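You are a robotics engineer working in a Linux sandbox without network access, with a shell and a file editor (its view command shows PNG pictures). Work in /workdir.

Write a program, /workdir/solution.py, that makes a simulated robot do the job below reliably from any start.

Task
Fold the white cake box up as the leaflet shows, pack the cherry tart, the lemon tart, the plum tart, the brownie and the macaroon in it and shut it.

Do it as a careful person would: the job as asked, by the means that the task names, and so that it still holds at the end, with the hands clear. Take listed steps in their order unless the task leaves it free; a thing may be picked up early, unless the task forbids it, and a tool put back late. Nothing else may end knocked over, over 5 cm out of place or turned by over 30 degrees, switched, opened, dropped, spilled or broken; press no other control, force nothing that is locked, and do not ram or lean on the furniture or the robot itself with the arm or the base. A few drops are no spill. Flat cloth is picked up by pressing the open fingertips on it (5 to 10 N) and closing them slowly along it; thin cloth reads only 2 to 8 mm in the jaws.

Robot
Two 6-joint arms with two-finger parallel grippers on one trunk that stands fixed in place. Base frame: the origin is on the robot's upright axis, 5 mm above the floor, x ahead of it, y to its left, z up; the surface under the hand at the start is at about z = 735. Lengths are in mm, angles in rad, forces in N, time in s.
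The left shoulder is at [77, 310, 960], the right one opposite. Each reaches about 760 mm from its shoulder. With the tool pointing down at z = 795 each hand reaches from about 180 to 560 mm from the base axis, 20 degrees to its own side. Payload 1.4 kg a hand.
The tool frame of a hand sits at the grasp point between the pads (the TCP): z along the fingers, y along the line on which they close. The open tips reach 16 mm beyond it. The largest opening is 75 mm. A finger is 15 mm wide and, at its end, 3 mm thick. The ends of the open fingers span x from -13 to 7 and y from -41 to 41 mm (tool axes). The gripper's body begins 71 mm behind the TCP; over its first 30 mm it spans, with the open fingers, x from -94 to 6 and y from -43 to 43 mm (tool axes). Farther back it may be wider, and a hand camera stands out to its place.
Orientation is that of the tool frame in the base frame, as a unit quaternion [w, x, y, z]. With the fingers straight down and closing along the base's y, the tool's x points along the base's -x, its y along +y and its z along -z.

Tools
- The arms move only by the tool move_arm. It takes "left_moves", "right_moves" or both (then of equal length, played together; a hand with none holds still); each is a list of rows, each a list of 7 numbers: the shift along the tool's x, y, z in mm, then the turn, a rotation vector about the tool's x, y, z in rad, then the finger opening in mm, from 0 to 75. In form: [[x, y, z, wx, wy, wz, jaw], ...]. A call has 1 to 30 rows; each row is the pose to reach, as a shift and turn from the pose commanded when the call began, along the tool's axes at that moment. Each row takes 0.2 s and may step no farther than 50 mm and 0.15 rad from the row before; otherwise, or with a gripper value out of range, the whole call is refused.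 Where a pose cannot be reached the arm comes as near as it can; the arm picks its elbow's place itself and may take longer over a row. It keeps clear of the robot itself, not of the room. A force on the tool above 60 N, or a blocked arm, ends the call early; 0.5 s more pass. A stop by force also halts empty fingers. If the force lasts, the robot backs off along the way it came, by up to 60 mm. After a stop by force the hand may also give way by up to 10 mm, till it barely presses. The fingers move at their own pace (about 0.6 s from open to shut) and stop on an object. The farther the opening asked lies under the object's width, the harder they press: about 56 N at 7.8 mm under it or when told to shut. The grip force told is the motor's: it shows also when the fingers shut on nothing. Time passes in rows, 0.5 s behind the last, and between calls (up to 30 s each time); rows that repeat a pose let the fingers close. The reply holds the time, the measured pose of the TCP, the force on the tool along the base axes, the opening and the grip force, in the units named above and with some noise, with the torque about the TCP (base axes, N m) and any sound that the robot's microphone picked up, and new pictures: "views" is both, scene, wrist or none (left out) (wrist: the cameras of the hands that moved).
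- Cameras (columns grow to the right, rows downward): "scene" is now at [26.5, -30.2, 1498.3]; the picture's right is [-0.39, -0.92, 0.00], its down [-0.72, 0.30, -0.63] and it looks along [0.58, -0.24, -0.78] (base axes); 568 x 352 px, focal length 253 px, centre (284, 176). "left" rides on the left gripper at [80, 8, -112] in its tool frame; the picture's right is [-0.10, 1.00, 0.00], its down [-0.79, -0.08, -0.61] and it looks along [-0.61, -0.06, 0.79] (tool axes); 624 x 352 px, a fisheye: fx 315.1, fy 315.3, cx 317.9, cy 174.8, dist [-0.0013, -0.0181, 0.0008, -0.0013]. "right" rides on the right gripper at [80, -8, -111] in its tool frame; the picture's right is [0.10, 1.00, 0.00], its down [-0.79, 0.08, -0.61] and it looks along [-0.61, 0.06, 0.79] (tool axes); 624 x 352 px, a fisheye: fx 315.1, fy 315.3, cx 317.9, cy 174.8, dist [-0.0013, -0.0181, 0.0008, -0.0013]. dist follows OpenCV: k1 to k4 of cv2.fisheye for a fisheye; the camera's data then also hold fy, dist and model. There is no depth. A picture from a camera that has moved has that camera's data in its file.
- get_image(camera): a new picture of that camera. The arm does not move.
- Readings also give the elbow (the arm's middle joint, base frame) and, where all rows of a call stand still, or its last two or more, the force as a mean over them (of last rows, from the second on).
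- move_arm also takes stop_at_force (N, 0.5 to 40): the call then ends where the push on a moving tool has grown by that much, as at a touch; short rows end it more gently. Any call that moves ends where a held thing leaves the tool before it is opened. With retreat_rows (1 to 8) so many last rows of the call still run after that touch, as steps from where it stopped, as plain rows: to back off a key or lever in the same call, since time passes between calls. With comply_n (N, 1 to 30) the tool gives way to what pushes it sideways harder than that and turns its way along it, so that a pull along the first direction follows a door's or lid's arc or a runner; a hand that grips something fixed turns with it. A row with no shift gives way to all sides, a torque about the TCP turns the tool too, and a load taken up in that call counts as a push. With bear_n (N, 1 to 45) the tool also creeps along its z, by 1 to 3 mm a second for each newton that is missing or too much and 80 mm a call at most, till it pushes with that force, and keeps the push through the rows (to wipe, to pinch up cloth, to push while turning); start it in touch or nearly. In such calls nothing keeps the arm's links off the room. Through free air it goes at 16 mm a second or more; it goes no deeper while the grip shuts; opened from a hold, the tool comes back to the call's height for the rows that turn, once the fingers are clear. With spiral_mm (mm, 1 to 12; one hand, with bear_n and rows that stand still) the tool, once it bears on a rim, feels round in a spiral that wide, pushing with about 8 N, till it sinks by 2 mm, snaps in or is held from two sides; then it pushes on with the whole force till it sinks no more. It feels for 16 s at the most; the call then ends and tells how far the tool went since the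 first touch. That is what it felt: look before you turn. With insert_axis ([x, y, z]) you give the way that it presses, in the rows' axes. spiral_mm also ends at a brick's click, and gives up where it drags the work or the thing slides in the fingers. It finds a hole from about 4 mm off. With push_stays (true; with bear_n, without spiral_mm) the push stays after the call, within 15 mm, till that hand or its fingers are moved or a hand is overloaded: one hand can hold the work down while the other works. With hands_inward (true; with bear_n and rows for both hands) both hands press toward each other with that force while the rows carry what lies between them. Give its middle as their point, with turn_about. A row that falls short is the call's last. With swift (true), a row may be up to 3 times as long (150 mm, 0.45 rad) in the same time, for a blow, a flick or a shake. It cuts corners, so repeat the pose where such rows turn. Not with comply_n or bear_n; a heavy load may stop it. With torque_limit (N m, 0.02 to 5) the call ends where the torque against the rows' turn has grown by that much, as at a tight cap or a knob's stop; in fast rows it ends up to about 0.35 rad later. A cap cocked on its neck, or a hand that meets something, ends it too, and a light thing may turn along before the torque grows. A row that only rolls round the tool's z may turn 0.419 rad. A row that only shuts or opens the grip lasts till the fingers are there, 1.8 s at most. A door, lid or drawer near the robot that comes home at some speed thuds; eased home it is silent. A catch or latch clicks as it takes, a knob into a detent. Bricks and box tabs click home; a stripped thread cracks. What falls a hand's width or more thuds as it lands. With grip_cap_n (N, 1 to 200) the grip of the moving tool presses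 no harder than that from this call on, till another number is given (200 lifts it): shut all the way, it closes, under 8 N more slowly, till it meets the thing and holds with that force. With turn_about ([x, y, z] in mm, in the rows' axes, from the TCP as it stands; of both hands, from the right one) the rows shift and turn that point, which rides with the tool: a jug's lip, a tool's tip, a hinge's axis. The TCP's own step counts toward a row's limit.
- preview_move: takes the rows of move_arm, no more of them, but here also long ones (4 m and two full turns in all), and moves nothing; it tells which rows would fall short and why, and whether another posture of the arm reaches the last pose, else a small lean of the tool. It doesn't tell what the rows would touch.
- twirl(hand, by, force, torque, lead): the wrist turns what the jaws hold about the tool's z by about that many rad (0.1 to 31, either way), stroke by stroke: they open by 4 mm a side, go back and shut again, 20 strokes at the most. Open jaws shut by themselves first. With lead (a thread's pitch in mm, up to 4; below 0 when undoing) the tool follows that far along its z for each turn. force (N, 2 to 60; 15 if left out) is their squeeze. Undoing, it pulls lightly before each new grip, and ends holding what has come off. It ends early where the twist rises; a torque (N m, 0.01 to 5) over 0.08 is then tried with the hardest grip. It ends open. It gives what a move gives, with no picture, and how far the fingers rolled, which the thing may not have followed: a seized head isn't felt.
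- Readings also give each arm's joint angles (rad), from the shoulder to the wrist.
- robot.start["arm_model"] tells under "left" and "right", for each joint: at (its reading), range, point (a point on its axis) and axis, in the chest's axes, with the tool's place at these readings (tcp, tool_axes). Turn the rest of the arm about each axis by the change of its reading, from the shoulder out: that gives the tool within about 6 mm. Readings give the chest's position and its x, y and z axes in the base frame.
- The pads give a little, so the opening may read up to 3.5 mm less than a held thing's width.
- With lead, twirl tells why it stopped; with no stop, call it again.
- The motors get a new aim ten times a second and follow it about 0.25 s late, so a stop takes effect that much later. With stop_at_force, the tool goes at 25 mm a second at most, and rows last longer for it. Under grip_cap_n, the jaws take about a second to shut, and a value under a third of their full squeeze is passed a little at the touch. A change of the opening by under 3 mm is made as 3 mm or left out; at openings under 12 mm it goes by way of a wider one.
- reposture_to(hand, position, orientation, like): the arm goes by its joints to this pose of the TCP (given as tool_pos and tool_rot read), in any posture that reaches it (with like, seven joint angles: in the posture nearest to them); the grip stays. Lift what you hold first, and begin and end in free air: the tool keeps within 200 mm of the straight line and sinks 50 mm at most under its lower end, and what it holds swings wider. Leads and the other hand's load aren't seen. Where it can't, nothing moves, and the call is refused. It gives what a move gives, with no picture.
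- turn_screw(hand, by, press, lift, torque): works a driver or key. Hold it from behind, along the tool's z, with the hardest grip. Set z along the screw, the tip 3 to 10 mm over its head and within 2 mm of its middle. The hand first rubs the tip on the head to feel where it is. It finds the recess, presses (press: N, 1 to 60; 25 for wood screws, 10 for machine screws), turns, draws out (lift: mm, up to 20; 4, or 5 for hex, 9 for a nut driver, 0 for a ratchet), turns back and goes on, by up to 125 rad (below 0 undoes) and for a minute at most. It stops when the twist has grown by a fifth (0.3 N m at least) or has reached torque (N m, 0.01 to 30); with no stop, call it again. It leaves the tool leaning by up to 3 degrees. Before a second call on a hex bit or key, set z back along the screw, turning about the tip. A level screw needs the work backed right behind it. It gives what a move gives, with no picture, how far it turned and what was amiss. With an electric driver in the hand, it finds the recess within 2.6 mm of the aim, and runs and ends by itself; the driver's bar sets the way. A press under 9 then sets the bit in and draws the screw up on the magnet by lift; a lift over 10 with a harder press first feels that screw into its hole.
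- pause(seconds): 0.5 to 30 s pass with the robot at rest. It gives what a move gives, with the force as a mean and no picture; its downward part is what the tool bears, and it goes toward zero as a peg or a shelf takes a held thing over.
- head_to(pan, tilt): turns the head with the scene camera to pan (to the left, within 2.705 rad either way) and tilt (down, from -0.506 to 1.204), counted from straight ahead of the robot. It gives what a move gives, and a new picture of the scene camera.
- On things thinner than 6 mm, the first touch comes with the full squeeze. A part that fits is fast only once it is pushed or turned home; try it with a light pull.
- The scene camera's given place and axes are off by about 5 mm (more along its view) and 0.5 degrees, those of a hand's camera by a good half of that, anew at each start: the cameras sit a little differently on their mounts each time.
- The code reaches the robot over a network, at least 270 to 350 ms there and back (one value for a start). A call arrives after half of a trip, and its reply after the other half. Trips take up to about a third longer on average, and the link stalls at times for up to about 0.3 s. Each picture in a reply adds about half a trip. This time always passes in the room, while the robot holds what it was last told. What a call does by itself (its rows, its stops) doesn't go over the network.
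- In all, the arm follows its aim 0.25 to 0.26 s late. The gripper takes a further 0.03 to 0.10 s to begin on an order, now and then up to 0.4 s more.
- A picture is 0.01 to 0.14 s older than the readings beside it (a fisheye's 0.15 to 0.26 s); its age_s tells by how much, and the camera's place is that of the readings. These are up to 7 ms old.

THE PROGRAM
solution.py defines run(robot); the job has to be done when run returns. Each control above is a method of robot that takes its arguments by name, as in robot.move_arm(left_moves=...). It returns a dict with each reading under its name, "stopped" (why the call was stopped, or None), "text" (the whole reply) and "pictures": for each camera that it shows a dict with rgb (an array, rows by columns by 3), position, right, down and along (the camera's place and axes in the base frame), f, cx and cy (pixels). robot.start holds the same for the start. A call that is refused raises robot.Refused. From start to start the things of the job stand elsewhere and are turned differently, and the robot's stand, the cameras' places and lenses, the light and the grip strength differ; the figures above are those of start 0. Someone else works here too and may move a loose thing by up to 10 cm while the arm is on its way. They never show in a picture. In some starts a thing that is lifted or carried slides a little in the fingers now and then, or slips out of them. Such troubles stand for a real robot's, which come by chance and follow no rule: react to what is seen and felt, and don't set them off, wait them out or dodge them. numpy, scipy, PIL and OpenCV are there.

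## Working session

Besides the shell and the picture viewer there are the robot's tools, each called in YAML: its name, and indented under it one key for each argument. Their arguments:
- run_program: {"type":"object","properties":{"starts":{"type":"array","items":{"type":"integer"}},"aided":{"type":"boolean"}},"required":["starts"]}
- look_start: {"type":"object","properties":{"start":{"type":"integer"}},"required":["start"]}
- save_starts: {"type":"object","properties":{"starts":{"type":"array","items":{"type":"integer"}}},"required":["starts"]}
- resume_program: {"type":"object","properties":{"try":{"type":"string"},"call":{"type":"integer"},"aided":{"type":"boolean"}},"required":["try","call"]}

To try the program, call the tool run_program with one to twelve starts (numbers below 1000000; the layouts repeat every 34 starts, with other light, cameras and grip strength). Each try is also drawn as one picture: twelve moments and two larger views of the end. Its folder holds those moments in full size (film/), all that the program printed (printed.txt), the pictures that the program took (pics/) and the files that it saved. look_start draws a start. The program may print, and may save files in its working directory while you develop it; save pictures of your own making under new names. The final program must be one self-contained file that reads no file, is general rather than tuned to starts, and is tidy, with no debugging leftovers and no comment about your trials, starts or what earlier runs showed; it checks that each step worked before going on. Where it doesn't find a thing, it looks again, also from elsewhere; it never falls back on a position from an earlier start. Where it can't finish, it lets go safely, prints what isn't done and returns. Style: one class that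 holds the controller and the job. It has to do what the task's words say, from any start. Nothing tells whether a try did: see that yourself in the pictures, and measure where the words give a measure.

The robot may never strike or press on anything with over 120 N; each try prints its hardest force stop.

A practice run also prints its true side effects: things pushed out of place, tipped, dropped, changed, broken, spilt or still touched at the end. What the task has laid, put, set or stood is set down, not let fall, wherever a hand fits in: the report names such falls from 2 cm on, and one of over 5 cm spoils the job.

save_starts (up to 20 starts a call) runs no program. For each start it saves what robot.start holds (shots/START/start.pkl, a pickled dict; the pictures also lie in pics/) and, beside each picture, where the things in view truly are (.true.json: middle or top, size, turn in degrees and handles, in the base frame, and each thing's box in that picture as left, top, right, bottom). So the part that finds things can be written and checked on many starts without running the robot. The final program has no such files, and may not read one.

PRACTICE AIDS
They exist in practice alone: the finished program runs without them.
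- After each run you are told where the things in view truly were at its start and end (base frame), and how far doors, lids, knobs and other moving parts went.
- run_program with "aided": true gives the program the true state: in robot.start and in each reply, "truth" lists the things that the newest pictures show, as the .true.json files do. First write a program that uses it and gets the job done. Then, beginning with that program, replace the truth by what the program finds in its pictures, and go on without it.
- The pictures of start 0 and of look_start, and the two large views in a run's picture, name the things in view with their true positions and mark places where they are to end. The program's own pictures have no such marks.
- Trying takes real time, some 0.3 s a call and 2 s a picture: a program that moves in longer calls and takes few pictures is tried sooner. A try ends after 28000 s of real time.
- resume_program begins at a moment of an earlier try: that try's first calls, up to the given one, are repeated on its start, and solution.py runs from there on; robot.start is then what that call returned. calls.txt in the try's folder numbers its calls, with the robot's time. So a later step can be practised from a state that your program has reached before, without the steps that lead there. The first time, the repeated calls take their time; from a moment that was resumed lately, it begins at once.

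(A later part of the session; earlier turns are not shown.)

```bash
cd /workdir/dev; cat > c.py <<'E'
from ov import *
def ghost(s,h,q):
    J=s.forward(h,q)[1]; A=np.linalg.inv(J.T)[:3]*(S.STIFFNESS*S.JOINT_LAG)
    return np.linalg.norm(A,axis=0).sum()
for name in runs('148_start10[46]')+runs('167_start12[45689]')+runs('168*'):
    L=load(name)
    for i,(k,r,e) in enumerate(L):
        if e and k=='move_arm' and (e.get('tag','').endswith('level_inner_wall') and 'views' not in e['args'] and L[i-1][2]['args'].get('views') or r['stopped'] and 'force' in r['stopped']):
            s,r0,e0=at(L,e['n']-1); h='left' if 'left_moves' in e['args'] else 'right'; T=s.forward(h,s.aim[h])[0]; s.x[6:30]=0
            Q=[s.solve(h,T@S.pose(S.rotation(w[3:6]),w[:3]),.2) for w in e['args'][h+'_moves']]
            q=np.delete(r[h+'_joint angles'],2)
            print(name.replace('start',''),e['n'],e['tag'][-5:],'cmd15',(Q[min(14,len(Q)-1)]*57.3).round().astype(int),'end',(q*57.3).round().astype(int),round(ghost(s,h,q)),(r['stopped'] or '')[11:18])
E
python3 c.py; W=175 ./nt.sh 168_135 225 236
```

```text
148_104 122 _wall cmd15 [33 58 87  2 54 44] end [28 56 91 -5 45 46] 8 row 15 
148_104 135 _wall cmd15 [35 63 80  6 53 43] end [33 60 74 18 56 42] 10 
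148_106 132 _wall cmd15 [24 58 89  2 54 41] end [22 56 84 13 56 40] 9 
167_124 107 /park cmd15 [ -7   7  97  78  93 -44] end [ 47  16 105  63  96 -56] 8 row 4 (
167_124 146 _wall cmd15 [ 36  53 100 -16  63  54] end [36 52 94 -5 63 54] 8 
167_125 155 _wall cmd15 [50 67 76  5 53 44] end [43 64 77 -9 50 48] 9 row 15 
167_125 175 _wall cmd15 [47 63 84 -2 57 48] end [43 59 79  2 65 45] 9 
167_126 140 _wall cmd15 [28 61 81 12 50 36] end [26 59 75 23 53 35] 10 
167_128 145 _wall cmd15 [ 39  50 111 -21  65  53] end [ 37  47 107 -16  71  50] 8 
167_129 132 _wall cmd15 [  51   46  113  -22   64 -109] end [  50   44  108  -11   71 -110] 8 
168_105 197 _wall cmd15 [49 66 80 -4 58 47] end [49 63 74  0 61 45] 10 
168_121 190 _wall cmd15 [49 62 85 -7 68 57] end [45 59 79 -1 74 54] 9 
168_122 173 _wall cmd15 [24 54 95  8 49 32] end [22 52 91 16 52 32] 8 
168_130 144 _wall cmd15 [ 31  51 101 -10  59  53] end [29 50 96  0 59 51] 8 
168_131 127 _wall cmd15 [39 58 90 -5 64 57] end [37 56 86  2 63 56] 9 
168_132 171 _wall cmd15 [29 55 97 -7 58 51] end [29 54 91  1 59 50] 8 
168_133 138 _wall cmd15 [ 24  49 107 -11  54  42] end [ 23  48 104  -1  55  40] 8 
168_133 140 _down cmd15 [30 62 92 25 84 39] end [26 50 92 17 66 40] 8 row 13 
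168_133 155 _wall cmd15 [ 25  50 105 -10  54  41] end [ 24  49 101   1  57  41] 8 
168_134 127 _wall cmd15 [37 57 91 -7 62 56] end [ 32  55  98 -17  53  60] 8 row 15 
168_134 146 _wall cmd15 [ 41  52 106 -15  60  47] end [ 39  48 102 -10  67  44] 8 
168_134 166 _wall cmd15 [ 43  53 105 -16  62  50] end [ 40  48 101 -10  70  47] 8 
168_134 184 _wall cmd15 [ 44  53 103 -17  65  53] end [ 42  50  99 -10  72  49] 8 
168_135 12 /draw cmd15 [44 68 75 21 88  3] end [43 61 73  4 92  2] 10 row 18 
168_135 188 _wall cmd15 [46 69 73  3 57 41] end [46 66 67  7 59 40] 11 
168_135 208 _wall cmd15 [50 70 71  2 60 45] end [50 67 65  7 59 44] 11 
168_135 227 _wall cmd15 [ 44  58  95 -13  64  49] end [43 55 90 -9 66 47] 8 
168_135 251 _wall cmd15 [ 50  60  90 -16  77  60] end [ 50  58  84 -10  77  59] 9 
168_136 137 _wall cmd15 [ 45  57  97 -15  61  52] end [ 38  55  98 -30  58  56] 8 row 15 
168_136 152 _wall cmd15 [ 46  58  96 -16  64  55] end [ 43  54  92 -11  70  52] 8 
168_137 128 _wall cmd15 [35 58 90 -8 60 57] end [33 56 84  3 59 56] 9 
168_138 124 _wall cmd15 [30 60 84  6 51 39] end [28 58 78 17 54 38] 9 
225 bend front plan 92 jaw 61 w 61 g 0.0
226 see 0.77 top=72 ERR fearL 93/100
227 [[-35, 42], [8, -3]] -48 F [2. -1. 17.] w 60.1 g 0.1 [90, 60, 33, 96, 96, 83, 83] [481.0, -219.0, 740.0] 0 tab -39.3/44.3
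228 [[-35, 42], [8, -3]] -48 F [2. 1. 17.] w 60.1 g 0.0 [48, 86, 23, 81, 84, 84, 82] [481.0, -223.0, 740.0] 0 tab -71.5/53.6
229 [[-29, 1], [11, -12]] -18 F [-1. 6. 35.] w 39.3 g 34.7 [54, 16, 108, 87, 87, 90, 90] [484.0, -228.0, 741.0] 0 tab -71.4/42.5
230 !! stopped in row 3 (right hand): the held thing left the tool; the commanded roll_down
231 [[-49, 40], [-4, -3]] -43 F [-1. 6. 24.] w 60.1 g 0.1 [51, 31, 63, 82, 84, 84, 82] [480.0, -230.0, 740.0] 0 tab -78.4/63.6
232 [[-40, 2], [0, -13]] -20 F [2. 1. 33.] w 40.3 g 33.1 [61, 3, 100, 83, 84, 82, 82] [481.0, -232.0, 740.0] 0 tab -69.5/55.3
233 [[-52, 40], [-6, -3]] -43 F [-1. 5. 22.] w 59.7 g 0.1 [52, 24, 63, 81, 84, 82, 82] [479.0, -232.0, 740.0] 0 tab -81.5/67.7
234 [[-42, 2], [-3, -13]] -21 F [-2. 6. 34.] w 39.9 g 33.0 [60, 2, 92, 83, 84, 81, 82] [480.0, -234.0, 740.0] 0 tab -72.6/61.4
235 [[-53, 39], [-8, -3]] -43 F [-2. 5. 22.] w 59.1 g 0.1 [53, 23, 63, 81, 84, 81, 82] [478.0, -234.0, 740.0] 0 tab -81.9/68.4
236 FAIL the inner wall does not roll over ['double_wall:1560', 'roll_down:1491']
```

```bash
cd /workdir/dev; cat > c.py <<'E'
from ov import *
for name,n in (('168_start134',127),('168_start134',146),('168_start136',137),('168_start135',12),('168_start133',140)):
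    L=load(name); by={e['n']:(r,e) for _,r,e in L if e}; r,e=by[n]
    s,r0,e0=at(L,n-1); h='left' if 'left_moves' in e['args'] else 'right'; T=s.forward(h,s.aim[h])[0]; F=S.inverse(s.crease('front')) if n>20 else np.eye(4)
    print(name,n,'dt',round(r['t']-r0['t'],1),len(e['args'][h+'_moves']),'start',S.apply(F,r0[h+'_tool_pos']).round(),'end',S.apply(F,r[h+'_tool_pos']).round())
    print(' '.join(f"{i+1}:{','.join(str(int(round(v))) for v in S.apply(F@T,w[:3])[0 if n<20 else 1:])}/{w[6]:.0f}" for i,w in enumerate(e['args'][h+'_moves']) if i>5))
    if n in(127,12): print(r['text'][:900].replace('\n',' | '))
E
python3 c.py
```

```text
168_start134 127 dt 4.5 20 start [43. 61. 74.] end [39.  0. 34.]
7:16,32/60 8:8,29/60 9:10,10/60 10:15,-11/60 11:4,-10/60 12:-3,1/59 13:-7,5/58 14:-12,8/57 15:-16,7/58 16:-20,4/59 17:-26,6/60 18:4,-28/60 19:37,-59/60 20:36,-58/60
t: 597.0 | left_tool_pos: [424.7, -85.1, 776.0] | left_tool_rot: [0.037, -0.092, 0.88, -0.464] | left_ft_force: [3.5, -1.0, -0.5] | left_moment: [0.0, 0.0, -0.05] | left_gripper_width: 56.8 | left_grasp_force: 0.7 | left_joint angles: [0.564, 0.955, 0.0, 1.712, -0.305, 0.922, 1.045] | left_elbow: [258.9, 173.8, 1113.1] | right_tool_pos: [332.2, -124.8, 774.9] | right_tool_rot: [0.045, -0.077, 0.954, 0.286] | right_ft_force: [0.8, 0.8, 0.1] | right_moment: [0.09, -0.05, -0.05] | right_gripper_width: 58.3 | right_grasp_force: 0.0 | right_joint angles: [0.279, 0.51, 0.0, 2.21, 0.194, 1.025, 0.183] | right_elbow: [203.0, -259.1, 1189.9] | left joints allow a turn about the tool's z of: [3.142, -0.873] | chest position: [-0.1, -0.2, 960.1] | chest axes: [[1.0, -0.0001, 0.0001], [0.0001, 1.0, -0.0001], [-0.0001, 0.0001, 1.0]] | head pan, tilt: [-0.15, 1.0] | stops so far: 1, the hardest at 60 N | stopped in row 15 (left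 hand): the force
168_start134 146 dt 5.5 20 start [-56.  58.  74.] end [-65.  -9.  26.]
7:14,34/60 8:6,31/60 9:5,8/60 10:4,-13/60 11:-10,-20/60 12:-15,-10/59 13:-18,-7/58 14:-21,-4/57 15:-26,-1/58 16:-30,2/59 17:-35,5/60 18:-8,-28/60 19:21,-57/60 20:22,-58/60
168_start136 137 dt 4.5 22 start [-51.  42.  91.] end [-53. -24.  55.]
7:-6,52/60 8:-14,50/60 9:-15,22/60 10:-15,-4/60 11:-29,-14/60 12:-35,-4/59 13:-38,-1/58 14:-42,1/57 15:-46,4/58 16:-51,7/59 17:-56,9/60 18:-41,-11/60 19:-26,-30/60 20:-10,-48/60 21:7,-64/60 22:7,-64/60
168_start135 12 dt 4.7 29 start [533. 107. 818.] end [494. 107. 750.]
7:532,103,747/0 8:516,89,724/0 9:499,74,703/0 10:480,59,681/0 11:461,42,661/0 12:426,41,650/0 13:418,43,653/0 14:410,42,655/0 15:402,41,657/0 16:394,40,659/0 17:429,42,668/0 18:448,60,690/0 19:466,76,714/0 20:483,92,739/0 21:499,106,766/0 22:501,108,780/0 23:501,108,791/0 24:501,107,802/0 25:501,107,813/0 26:501,107,825/0 27:501,107,836/0 28:500,107,832/0 29:500,106,830/0
t: 60.6 | left_tool_pos: [254.6, 482.3, 998.8] | left_tool_rot: [-0.002, 0.038, 0.999, 0.018] | left_ft_force: [0.6, 1.4, 1.1] | left_moment: [0.03, -0.01, -0.01] | left_gripper_width: 74.9 | left_grasp_force: 0.0 | left_joint angles: [-0.627, 0.082, 0.0, 1.665, 1.374, 1.6, -0.705] | left_elbow: [94.0, 323.9, 1223.0] | right_tool_pos: [493.7, 106.8, 750.3] | right_tool_rot: [0.332, -0.326, 0.877, 0.123] | right_ft_force: [2.5, 1.7, -1.0] | right_moment: [0.04, -0.11, -0.04] | right_gripper_width: 0.0 | right_grasp_force: 0.0 | right_joint angles: [0.759, 1.066, 0.0, 1.278, 0.075, 1.604, 0.037] | right_elbow: [242.0, -127.0, 1087.9] | right joints allow a turn about the tool's z of: [1.92, -2.094] | chest position: [-0.1, 0.0, 959.9] | chest axes: [[1.0, 0.0, 0.0], [0.0, 1.0, 0.0], [0.0, 0.0, 1.0]] | head pan, tilt: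 [-0.15, 1.0] | stops so far: 1, the hardest at 60 N | stopped in row 18 (right hand): the force on the tool passed it
168_start133 140 dt 3.2 20 start [ 34. -28.  35.] end [ 34. -33.  29.]
7:49,-74/49 8:47,-74/47 9:46,-74/44 10:45,-74/42 11:44,-74/39 12:43,-74/36 13:41,-74/34 14:40,-74/31 15:37,-74/28 16:35,-74/26 17:32,-75/23 18:32,-74/23 19:32,-73/23 20:32,-72/23
```

```bash
cd /workdir/dev; W=200 ./nt.sh 168_105 385 430; echo; W=200 ./nt.sh 168_136 236 344 | grep -v "  see\| see 0" ; cat p7_shut.py
```

```text
391 grip 13 40.9 39.4 1.7
392 see 0.66 
394 macaroon in [409. -201.] err [-12. -4. -1. 0.] tilt 0
394 SHUT THE LID (l+1/0/8 r-1/0/22) room 21 cpu 0
397 see 0.81 ERR fearR 95/90
404 FAIL the box does not look as it should ['shut:2207', 'bring_down:2190', 'see:2336', 'see:910']
407 see 0.82 back=45 lid=17 flap=38 moved [-2.4 69.7 -22. ] ERR flap 38/59
408 see 0.69 back=42 lid=20 flap=35 ERR flap 35/59
408 SHUT THE LID (l+1/0/18 r-1/0/0) room 5 cpu 0
410 see 0.82 ERR flap 36/59
411 see 0.78 ERR flap 38/59
418 FAIL the box does not look as it should ['shut:2207', 'bring_down:2190', 'see:2336', 'see:910']
421 see 0.58 back=86 lid=94 flap=58 moved [9.5 27. 5.4] ERR lid 94/22
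424 !! heard: thud look_again
424 see 0.53 back=14 lid=69 flap=57 moved [-17.6 263.4 1.3] ERR back 14/30 ERR lid 69/18
424 FAIL a fingertip has no room to draw a thing nearer ['make_room:2350', 'make_room:1807', 'drag:2354', 'drag:1768', 'draw_box:1749', 'draw:1719']
426 see 0.71 back=29 lid=23 flap=26 
428 see 0.66 back=78 lid=100 flap=17 moved [4.9 20. -1.3] ERR back 78/33 ERR lid 100/18 ERR flap 17/59
428 FAIL the arms do not reach ['make_room:2350', 'make_room:1812']
429 END t 1706 cpu 356

236 cherry tart at [720. 172.] err [1. 16. -7. 0.] tilt 0
237 cherry tart at [719. 178.] err [-0. 22. -7. 0.] tilt 0
238 cherry tart at [727. 171.] err [8. 15. -5. 0.] tilt 0
239 cherry tart at [715. 175.] err [-4. 19. -6. 0.] tilt 0
244 grip 4 32.0 39.1 4.0
247 cherry tart in [511. -148.] err [8. 10. -6. 0.] tilt 0
247 PACK THE LEMON TART (left (706 94 744 -15 59 6 10) (510 -74 735 -90 48 6 10)) room 8 cpu 1
251 lemon tart at [711. 97.] err [3. 20. -7. 0.] tilt 0
252 lemon tart at [689. 104.] err [-19. 27. 1. 0.] tilt 0
253 lemon tart at [709. 99.] err [1. 22. -8. 0.] tilt 0
257 grip 3 32.0 38.9 4.7
260 FAIL the lemon tart is not where it was ['pack:2076', 'find_near:2371', 'find_near:1918']
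265 PACK THE LEMON TART (left (709 99 739 -30 52 0 10) (511 -75 735 -90 48 0 10)) room 9 cpu 1
267 PACK THE PLUM TART (left (697 15 744 -30 52 0 10) (411 -139 735 -15 48 0 10)) room 8 cpu 2
270 plum tart at [713. 3.] err [15. 6. -3. 0.] tilt 0
271 plum tart at [706. 10.] err [8. 13. -6. 0.] tilt 0
274 grip 2 32.0 39.8 3.3
277 FAIL the plum tart is not where it was ['pack:2076', 'find_near:2371', 'find_near:1918']
282 SLIDE [460.9 -101.3 176.7] -> [445. -125. 177.]
282 grip (sideR r+1/0/0 0) 13 of 13
286 PACK THE PLUM TART (left (706 10 741 -30 59 0 10) (396 -162 735 -15 48 0 10)) room 1 cpu 881
288 PACK THE BROWNIE (left (637 146 744 13 35 0 11) (404 -92 735 -75 35 0 11)) room 20 cpu 0
290 brownie at [638. 150.] err [-3. 20. -8. 1.] tilt 0
291 brownie at [641. 152.] err [-0. 22. -8. 1.] tilt 0
295 grip 3 32.0 33.3 1.7
298 brownie in [408. -112.] err [8. -17. -5. -6.] tilt 0
298 PACK THE MACAROON (left (629 58 744 -30 35 0 6) (443 -170 735 -30 35 0 6)) room 41 cpu 0
302 macaroon at [625. 61.] err [-3. 20. -1. 0.] tilt 0
303 macaroon at [626. 63.] err [-2. 22. -2. 0.] tilt 0
317 grip 13 40.5 40.0 3.1
320 macaroon in [446. -171.] err [3. 12. 2. 0.] tilt 0
320 SHUT THE LID (l+1/0/8 r-1/0/12) room 29 cpu 0
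338 FAIL the left arm cannot reach a pose ['shut:2207', 'bring_down:2192', 'press_lid:2173', 'move:463', 'aims:442']
342 SHUT THE LID (l+1/0/18 r-1/0/0) room 23 cpu 0
344 END t 1391 cpu 1011

    # ------------------------------------------------------------------ shutting

    def behind(self, stance, point, lean=60, force=(0, 0), finger=1):
        """The lower (1) or upper (-1) fingertip of a wide open hand at a point (out, up) from the back crease."""
        return self.fingertip(self.crease('back'), stance, point, -lean, 75, force, finger * 37.5)

    def before(self, stance, point):
        """The tip of a shut hand at a point (out, up) from the front crease."""
        return self.fingertip(self.crease('front'), stance, point, -45, 0)

    def tucking(self, stance, point, force=(0, 0)):
        """The outer fingertip at a point (out, up) from the front crease, the inner one placed to keep the lid down."""
        return self.fingertip(self.crease('front'), stance, point, -28, 36, force, 18)

    def on_lid(self, stance, height, jaw, press=0.):
        """The inner fingertip at a height over the front of the lid, the outer one clear of it."""
        return self.fingertip(self.crease('front'), stance, (-46, height), -10, jaw, (0, -press), -jaw / 2)

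    def lid_ways(self, stance):
        """The upper finger swings the lid over while the lower one comes to stand behind the box; the hand leaves."""
        at = partial(self.behind, stance)
        arc = finer([(190, np.clip(self.angle('back') + .8 * self.angle('lid') - 8, 23, 62)), (170, 62), (80, 90)], 5)
        swing = [self.behind(stance._replace(pitch=stance.pitch + 14), polar(*arc[0]) + [45, z], finger=-1) for z in (25, 0)]
        swing += [at(polar(*point), finger=-1) for point in arc]
        swing += [at((18, 8), force=(-1.5, 0)), at((2, 5), force=(-2, -1.5)), at((2, 2), force=(-2, -4))._replace(speed=30),
                  at((2, 2), force=(-2, -18)), at((2, 2), 50, (-2, -18))]
        return swing, [at((2, 2), 52), at((20, 30), 55), at((50, 90), 50), at((90, 130), 45)]

    def shut_stances(self):
        """Stances at the front and at the back of the box, for when the board is empty."""
        points, chosen = np.vstack([self.scenery['standing'], self.scenery['board'] - 20 * UP]), {}

        def front_ways(front):
            return [self.before(front, (12, 24)), self.before(front, (35, 130)),
                    self.tucking(front, (-20, 165)), self.tucking(front, (-15, 46)), self.on_lid(front, 39, 70), self.on_lid(front, 80, 70)]

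        def room(rear):
            swing, leave = self.lid_ways(rear)
            least = self.room('right', [*swing[::3], swing[-1], leave[-1]], points)
            if least > 0:
                own, chosen[rear] = self.roomiest(self.stances(['left'], [0], (8, 18, 28, 0)),
                                                  lambda front: self.room('left', front_ways(front), points, swing[-1]))
                least = min(least, own)
            return least

        least, rear = self.roomiest(self.stances(['right'], [0], (12, 0, 22, 28)), room)
        return least, (chosen.get(rear), rear)

    def on_flap(self, distance, off=0.):
        """The point (out, up) from the front crease that lies off the flap's outer face, at a distance from its crease."""
        point = [0, PANELS['flap'][1][1] + distance, -off]
        return apply(inverse(self.crease('front')) @ self.box() @ self.panel_poses()['flap'], point)[1:]

    def tucking_tips(self):
        """Where (out, up) from the front crease the left hand's inner and outer fingertip are."""
        both = TIP + np.outer([-.5, .5], [0, self.goal['left'].jaw, 0])
        return np.array(sorted(apply(inverse(self.crease('front')) @ self.tool('left'), both)[:, 1:].tolist()))

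    def tuck(self, stance):
        """One finger bends the flap in behind the front wall, while the other keeps the lid down."""
        at, lid = partial(self.tucking, stance), partial(self.on_lid, stance)
        over = np.maximum(self.on_flap(21, 25), self.on_flap(0))
        down = [at(point, force) for point, force in (((-14, 112), (-.5, -.6)), ((-13, 85), (-2, -.8))) if point[1] < over[1] - 28]
        self.move(left=[at((35, over[1])), at(over), at(self.on_flap(21)), *down], speed=60)
        for push in range(3, 9):
            reply = self.move(left=[at((-16, 66), (-push, -.8))], speed=40, hold=3, views='both')
            self.loosen(8, 2, back=(86, 2), lid=(78, 3), flap=(88, 12))
            self.see(reply)
            root = self.on_flap(0)
            if (root + LENGTH['flap'] * unit(self.tucking_tips()[1] - root))[0] < -11.5:
                break
        else:
            raise Trouble('the flap did not bend far enough')
        for press in np.arange(2, 8, 1.2):
            self.move(left=[at((-13, 45), (-push, -press))], speed=30, hold=3)
            if self.tucking_tips()[0, 1] < 63.5:
                break
        else:
            raise Trouble('the flap did not go in behind the front wall')
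        self.move(left=[lid(60, 36, 1.5), *[lid(60, 70, 1.5)] * 3], speed=50)

    def press_lid(self, stance):
        """The finger on the lid presses it home, and rises for a look; again if it was not felt to go right down."""
        lid = partial(self.on_lid, stance, jaw=70)
        for again in range(3):
            if again:
                self.move(left=[lid(130), lid(70)], speed=80)
            for press in (6, 9):
                self.move(left=[lid(39, press=press)], speed=50, hold=3)
                height = self.tucking_tips()[0, 1]
                if height < 42:
                    break
            self.loosen(6, 2, back=(87, 2), lid=(95, 2), flap=(84, 5))
            self.see(self.move(left=[lid(39), lid(130), self.before(stance, (60, 130))], speed=70, hold=6, views='both'), 'lid')
            if height < 44 or not self.lid_level(14):
                break
        if not self.lid_level(9):
            raise Trouble('the lid did not go right down')

    def bring_down(self, front, rear):
        """One hand swings the lid over and stops the box; the other tucks the flap in."""
        at = partial(self.before, front)
        self.park(*HANDS)
        self.hover('right', lambda: self.lid_ways(rear)[0][0], 'scene')
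        self.hover('left', lambda: at((25, 60)))
        stop, (swing, leave) = [at((25, 60)), at((12, 24)), at((2, 24))], self.lid_ways(rear)
        self.move(left=stop, speed=60, hold=1)
        try:
            self.move(right=swing, speed=60, hold=2)
            self.loosen(6, 2, back=(90, 2), lid=(65, 5))
            self.see(self.move(left=[at((10, 26)), at((38, 70)), at((35, 130))], speed=80, hold=2, views='both'))
            self.tuck(front)
            self.press_lid(front)
        except Trouble:
            self.loosen(40, 8, back=(47, 6), lid=(SET * (self.angle('lid') - FLEX), 10), flap=(58, 8))
            self.move(left=[self.tucking(front, (45, 150))._replace(jaw=70.), at((60, 110)), *stop], speed=80)
            self.move(right=swing[::-1], speed=60)
            raise
        self.loosen(back=(87, 2), lid=(95, 2))
        self.see(self.move(right=leave, left=[self.goal['left']], speed=80, hold=8, views='both'), 'back', 'lid')

    def lid_level(self, within=5):
        return self.angle('back') > 80 and abs(self.angle('back') + self.angle('lid') - 182) < within

    def shut(self, choice):
        """Brings the lid down, if it is not, and sees with both hands away that it lies level and hides the pastries."""
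        if not self.lid_level():
            self.bring_down(*choice)
        self.park(*HANDS)
        view = self.views(self.call('get_image', camera='scene')['pictures'])[0]
        places = {kind: np.r_[apply(self.box(), [*points.mean(0)[:2], CARD]), 0] for kind, points in self.packed.items()}
        if not self.lid_level() or sum(self.spot(view, kind, place[None])[0] > .17 for kind, place in places.items()) > 1:
            self.loosen(back=(52, 8), lid=(48, 8), flap=(55, 10))
            raise Trouble('the lid does not stay down')
```

View /workdir/runs/168_start105/film.png

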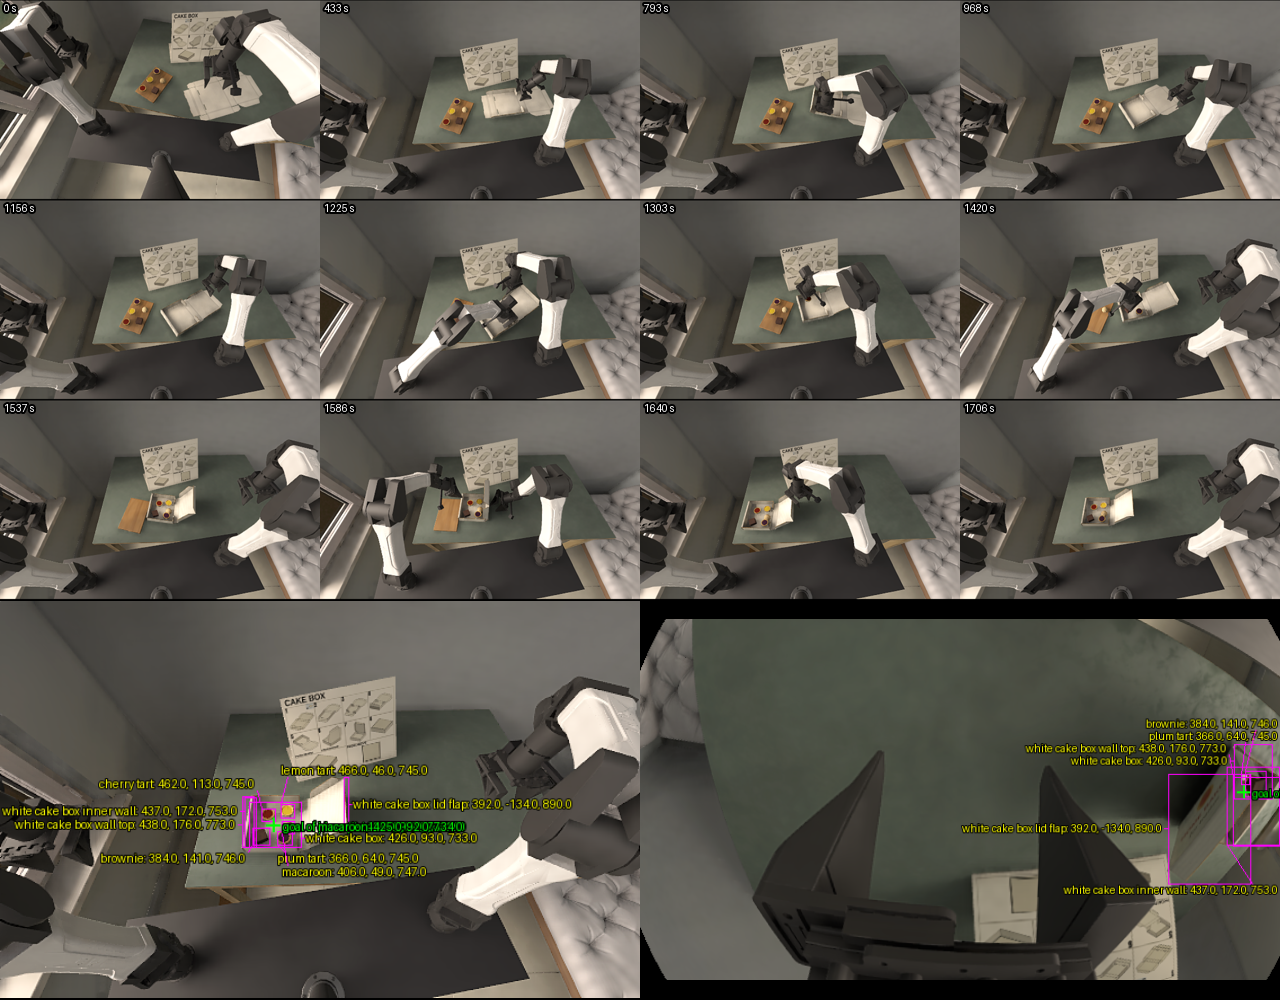

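```bash
cd /workdir/dev; rm -f /tmp/*.png; python3 - <<'E'
from ov import *
L=load('168_start105')
for k,r,e in L:
    if e and 396<=e['n']<=421 and 'tag' in e:
        T={t['name'][15:]:t for t in r.get('truth',[]) if t['name'].startswith('white')}
        print(e['n'],e['tag'].split('/')[-1],[h[0] for h in S.HANDS if h+'_moves' in e['args']],list(r['pictures']) and (T['']['centre'],T['']['yaw'],[T[k]['now'] for k in('back wall','lid') if k in T]) if '' in T else '',np.round(r['left_tool_pos']),np.round(r['left_ft_force']),np.round(r['right_tool_pos']),np.round(r['right_ft_force'])) if k=='move_arm' else None
E
python3 ov.py 3 .62 168_105:slr:399,404,421
```

```text
396 hover ['r'] ([430.0, -147.0, 733.0], -175.0, [26.0, -0.5]) [ 251.  482. 1003.] [3. 1. 2.] [ 444. -496.  809.] [ 1. -0.  0.]
397 hover ['l'] ([430.0, -147.0, 733.0], -175.0, [-0.5]) [418. -30. 813.] [-1.  1.  1.] [ 444. -496.  809.] [-2.  2.  1.]
398 bring_down ['l'] [] [418. -53. 774.] [-0.  1. -1.] [ 444. -496.  809.] [-0.  3.  1.]
399 bring_down ['r'] [] [417. -52. 774.] [-2.  1.  1.] [ 435. -282.  807.] [-1. -2.  2.]
400 bring_down ['r'] [] [419. -41. 768.] [-1.  4.  2.] [ 423. -234.  773.] [ 2. -8. 15.]
401 bring_down ['l'] ([426.0, -80.0, 733.0], 162.0, [65.6, 24.3]) [412. -19. 878.] [ 2. -1. -1.] [ 417. -228.  770.] [ 0. -3. 18.]
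402 bring_down ['l'] [] [416. -54. 774.] [-5.  3.  2.] [ 417. -228.  770.] [ 1. -4. 18.]
403 bring_down ['r'] [] [417. -54. 774.] [-2.  2.  0.] [ 446. -428.  809.] [-5.  7.  2.]
404 bring_down ['r'] [] [417. -54. 774.] [-1.  3.  1.] [ 443. -490.  804.] [-3.  5.  0.]
405 park ['l'] [] [ 255.  486. 1005.] [1. 2. 0.] [ 443. -490.  804.] [-1.  2. -2.]
406 park ['r'] [] [ 255.  486. 1005.] [2. 1. 0.] [ 257. -482. 1004.] [ 1. -1.  0.]
408 look_again ['r'] ([427.0, -77.0, 733.0], 163.0, [43.3, 19.6]) [ 255.  486. 1005.] [1. 1. 0.] [379. -99. 878.] [0. 1. 0.]
409 park ['r'] [] [ 255.  486. 1005.] [0. 1. 1.] [ 258. -483. 1005.] [2. 1. 1.]
410 hover ['r'] ([427.0, -77.0, 733.0], 163.0, [43.3, 19.6]) [ 255.  486. 1005.] [2. 1. 0.] [ 334. -356.  878.] [-1.  2. -1.]
411 hover ['l'] ([427.0, -77.0, 733.0], 163.0, [19.6]) [460.  39. 811.] [ 3. -0. -0.] [ 334. -356.  878.] [-1.  1.  1.]
412 bring_down ['l'] [] [450.  14. 774.] [-2.  0.  2.] [ 334. -356.  878.] [-0.  1.  0.]
413 bring_down ['r'] [] [453.  18. 772.] [-2.  4.  1.] [ 401. -163.  772.] [-1. -5. 20.]
414 bring_down ['r'] [] [458.  25. 770.] [-0.  5.  1.] [ 402. -156.  778.] [-1. -7. 17.]
415 bring_down ['l'] ([442.0, -18.0, 733.0], 168.0, [65.3, 25.9]) [457.  50. 877.] [ 0.  0. -1.] [ 401. -154.  771.] [-0. -4. 17.]
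416 bring_down ['l'] [] [450.  13. 776.] [1. 1. 1.] [ 401. -154.  771.] [-1. -3. 17.]
417 bring_down ['r'] [] [450.  13. 776.] [0. 0. 0.] [ 338. -360.  863.] [ 2. -2. -3.]
418 bring_down ['r'] [] [450.  13. 776.] [-0.  1.  1.] [ 338. -359.  878.] [-0. -0. -2.]
419 park ['l'] [] [ 251.  483. 1002.] [2. 2. 2.] [ 338. -358.  879.] [-0.  0. -3.]
420 park ['r'] [] [ 251.  482. 1002.] [2. 2. 1.] [ 260. -484. 1005.] [-0. -1. -1.]
```

View /tmp/a.png

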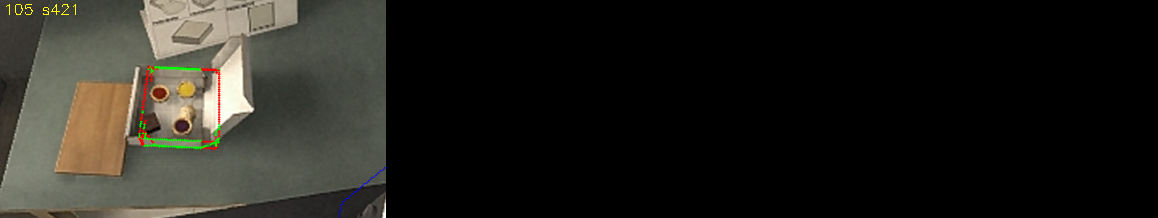

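```bash
cd /workdir/runs; for d in 159_start1{12,14,16,18,19,20} 164_start50 167_start12{4,7} 168_start*; do echo -n "${d#*start}:$(grep -c 'level.*\*' $d/notes.txt)/$(grep drift $d/notes.txt | awk '{printf "%s,",$3}' | cut -c1-24)  "; done; echo; cat ../dev/p2_see.py | sed -n '/def loosen/,$p'
```

```text
112:0/13,  114:0/  116:0/-13,-12,  118:8/30,-20,-20,-12,-13,  119:0/12,-13,-14,-15,  120:0/  50:0/-16,-21,-13,-14,-13,-22,  124:0/-13,-14,-16,-13,-12,-13,  127:0/-16,-13,-14,  105:3/20,16,-12,-13,-13,44,  121:0/-13,-14,-13,-25,  122:0/-14,-13,-13,-12,-13,  130:3/-14,21,17,12,-17,  131:0/-13,-13,-12,  132:0/-13,-14,-18,-17,-13,-12,  133:0/  134:0/-23,  135:0/-12,  136:0/  137:0/-22,  138:0/-12,-13,-12,-17,  
    def loosen(self, shift=0., turn=0., **creases):
        """Tells the filter that the box may have slid, or that creases are near new angles: name=(angle, spread)."""
        self.P[PLACE, PLACE] += np.array([shift, shift, np.radians(turn)]) ** 2
        for name, (angle, spread) in creases.items():
            i = CREASE[name]
            self.P[i] = self.P[:, i] = 0
            self.x[i], self.P[i, i] = angle, spread ** 2

    def scan(self, views, x, name, highest):
        """The angle of a crease at which the edges of what it carries show best."""
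        def merit(angle):
            trial, total = x.copy(), -((angle - x[CREASE[name]]) / 40) ** 2
            trial[CREASE[name]] = angle
            for camera, picture, white, mask in views:
                index, _, pixels, across, weight = self.view_of_rims(camera, picture, mask, trial)
                own = np.isin(index, self.carried(name))
                if own.any():
                    way, strength = self.edges_near(white, mask, pixels[own], across[own], 4)
                    total += weight[own] @ (strength * np.exp(-way ** 2 / (1.5 if camera == 'scene' else 6)) - .3)
            return total

        return max(np.arange(0., highest, 2), key=merit)

    def settle(self, views, x, changed, highest, **guess):
        """The fit after a scan of the changed creases, which starts from guessed angles for some of them."""
        x = x.copy()
        x[[CREASE[name] for name in guess]] = list(guess.values())
        for name in changed:
            x[CREASE[name]] = self.scan(views, x, name, highest)
            self.loosen(**{name: (x[CREASE[name]], 8 if guess else 4)})
        return self.fit(views, x, (10, 8, 6, 4, 3) if guess else (6, 4, 3))

    @staticmethod
    def sound(tally, share=.45):
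        """Whether enough of the edges that should show were found."""
        return tally[0].sum() > max(25, share * tally[1].sum())

    def see(self, reply, *changed, highest=111.):
        """Updates the filter from a reply's pictures, after the named creases have changed to angles up to the highest."""
        views = self.views(reply['pictures'])
        skip = [index for name in changed for index in self.carried(name)]
        self.loosen(4, 2)
        for name in NAMES[1:]:
            self.P[CREASE[name], CREASE[name]] += (9. if name == 'back' else 2.) * (self.angle(name) > FLAT)
        starts, unknown = [self.x], set(HANDS) & set(reply['pictures']) - self.calibrated
        for hand in unknown:
            wrist = np.eye(len(self.x))[OFFSETS[hand]][3:5]
            starts += [self.x + polar(size, angle) @ wrist for size in (.08, .16) for angle in range(0, 360, 45)]
        x, _, tally = max((self.fit(views, start, (24, 16, 10, 6, 4), skip) for start in starts), key=lambda fit: fit[2].sum(1) @ [1, -.5])
        scene = [view for view in views if view[0] == 'scene']
        if scene and tally[0].sum() < .75 * tally[1].sum():
            self.loosen(50, 20)
            for start in self.likely_states(scene[0], self.x[5] + np.radians(np.arange(-45, 46, 3)), 260, skip)[:3]:
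                start = self.fit(scene, start, (12, 6), skip)[0]
                other, _, count = self.fit(views, start, (12, 8, 6, 4), skip)
                if count.sum(1) @ [1, -.5] > tally.sum(1) @ [1, -.5] and count[0].sum() > tally[0].sum() / 2:
                    x, tally = other, count
        expected = {name: (self.angle(name), 8) for name in changed}
        guesses = [{}] + [{name: angle} for name in changed[1:] for angle in GUESSES.get(name, ())]
        fits = (self.settle(views, x, changed, highest, **guess) for guess in guesses)
        x, P, tally = max(fits, key=lambda fit: fit[2].sum(1) @ [1, -.4])
        if not self.sound(tally, .65 if unknown else .45):
            self.loosen(**expected)
            raise Trouble('the box does not look as it should')
        self.x, self.P = x, P
        return tally

    @staticmethod
    def apex_near(picture, pixel, reach):
        """The end of the dark finger that points up towards this pixel, and its contrast."""
        left, top = np.round(pixel).astype(int) - reach
        grey = cv2.resize(picture['rgb'][top:top + 2 * reach + 8, left:left + 2 * reach + 1].astype(np.float32).mean(2), None,
                          fx=4, fy=4, interpolation=cv2.INTER_CUBIC)
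        dark, light = np.percentile(grey[-12:], 8), np.percentile(grey[:4 * reach], 25)
        count, labels = cv2.connectedComponents((grey < (dark + light) / 2).astype(np.uint8))
        rows, columns = np.nonzero(labels == np.bincount(labels[-1], labels[-1] > 0, count).argmax())
        end = [columns[rows <= rows.min() + 8].mean() + .5, rows.min()]
        return np.array([left, top]) + np.array(end) / 4 - .5, (light - dark) * (rows.min() > 0)

    def find_fingertips(self, hand, picture):
        """Learns where the camera sits against the fingertips, from a picture of them over the white card."""
        self.mount[hand] = np.zeros(3)
        to_camera = inverse(self.camera(hand, picture)) @ self.tool(hand)
        tips = np.array([[6.5, s * (self.reading[hand + '_gripper_width'] / 2 + 1.9), 16] for s in (1, -1)])
        pixels = project(picture, apply(to_camera, tips))
        seen, contrast = zip(*(self.apex_near(picture, self.apex_near(picture, pixel, 28)[0], 12) for pixel in pixels))
        J = np.stack([(project(picture, apply(to_camera, tips - e)) - pixels).ravel() for e in np.eye(3)], 1)
        off = (seen - pixels).ravel()
        mount = np.linalg.solve(J.T @ J + .04 * np.eye(3), J.T @ off)
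        good = min(contrast) > 40 and np.abs(J @ mount - off).max() < 1.8 and np.abs(mount).max() < 15
        self.mount[hand] = mount * good
        return good
```

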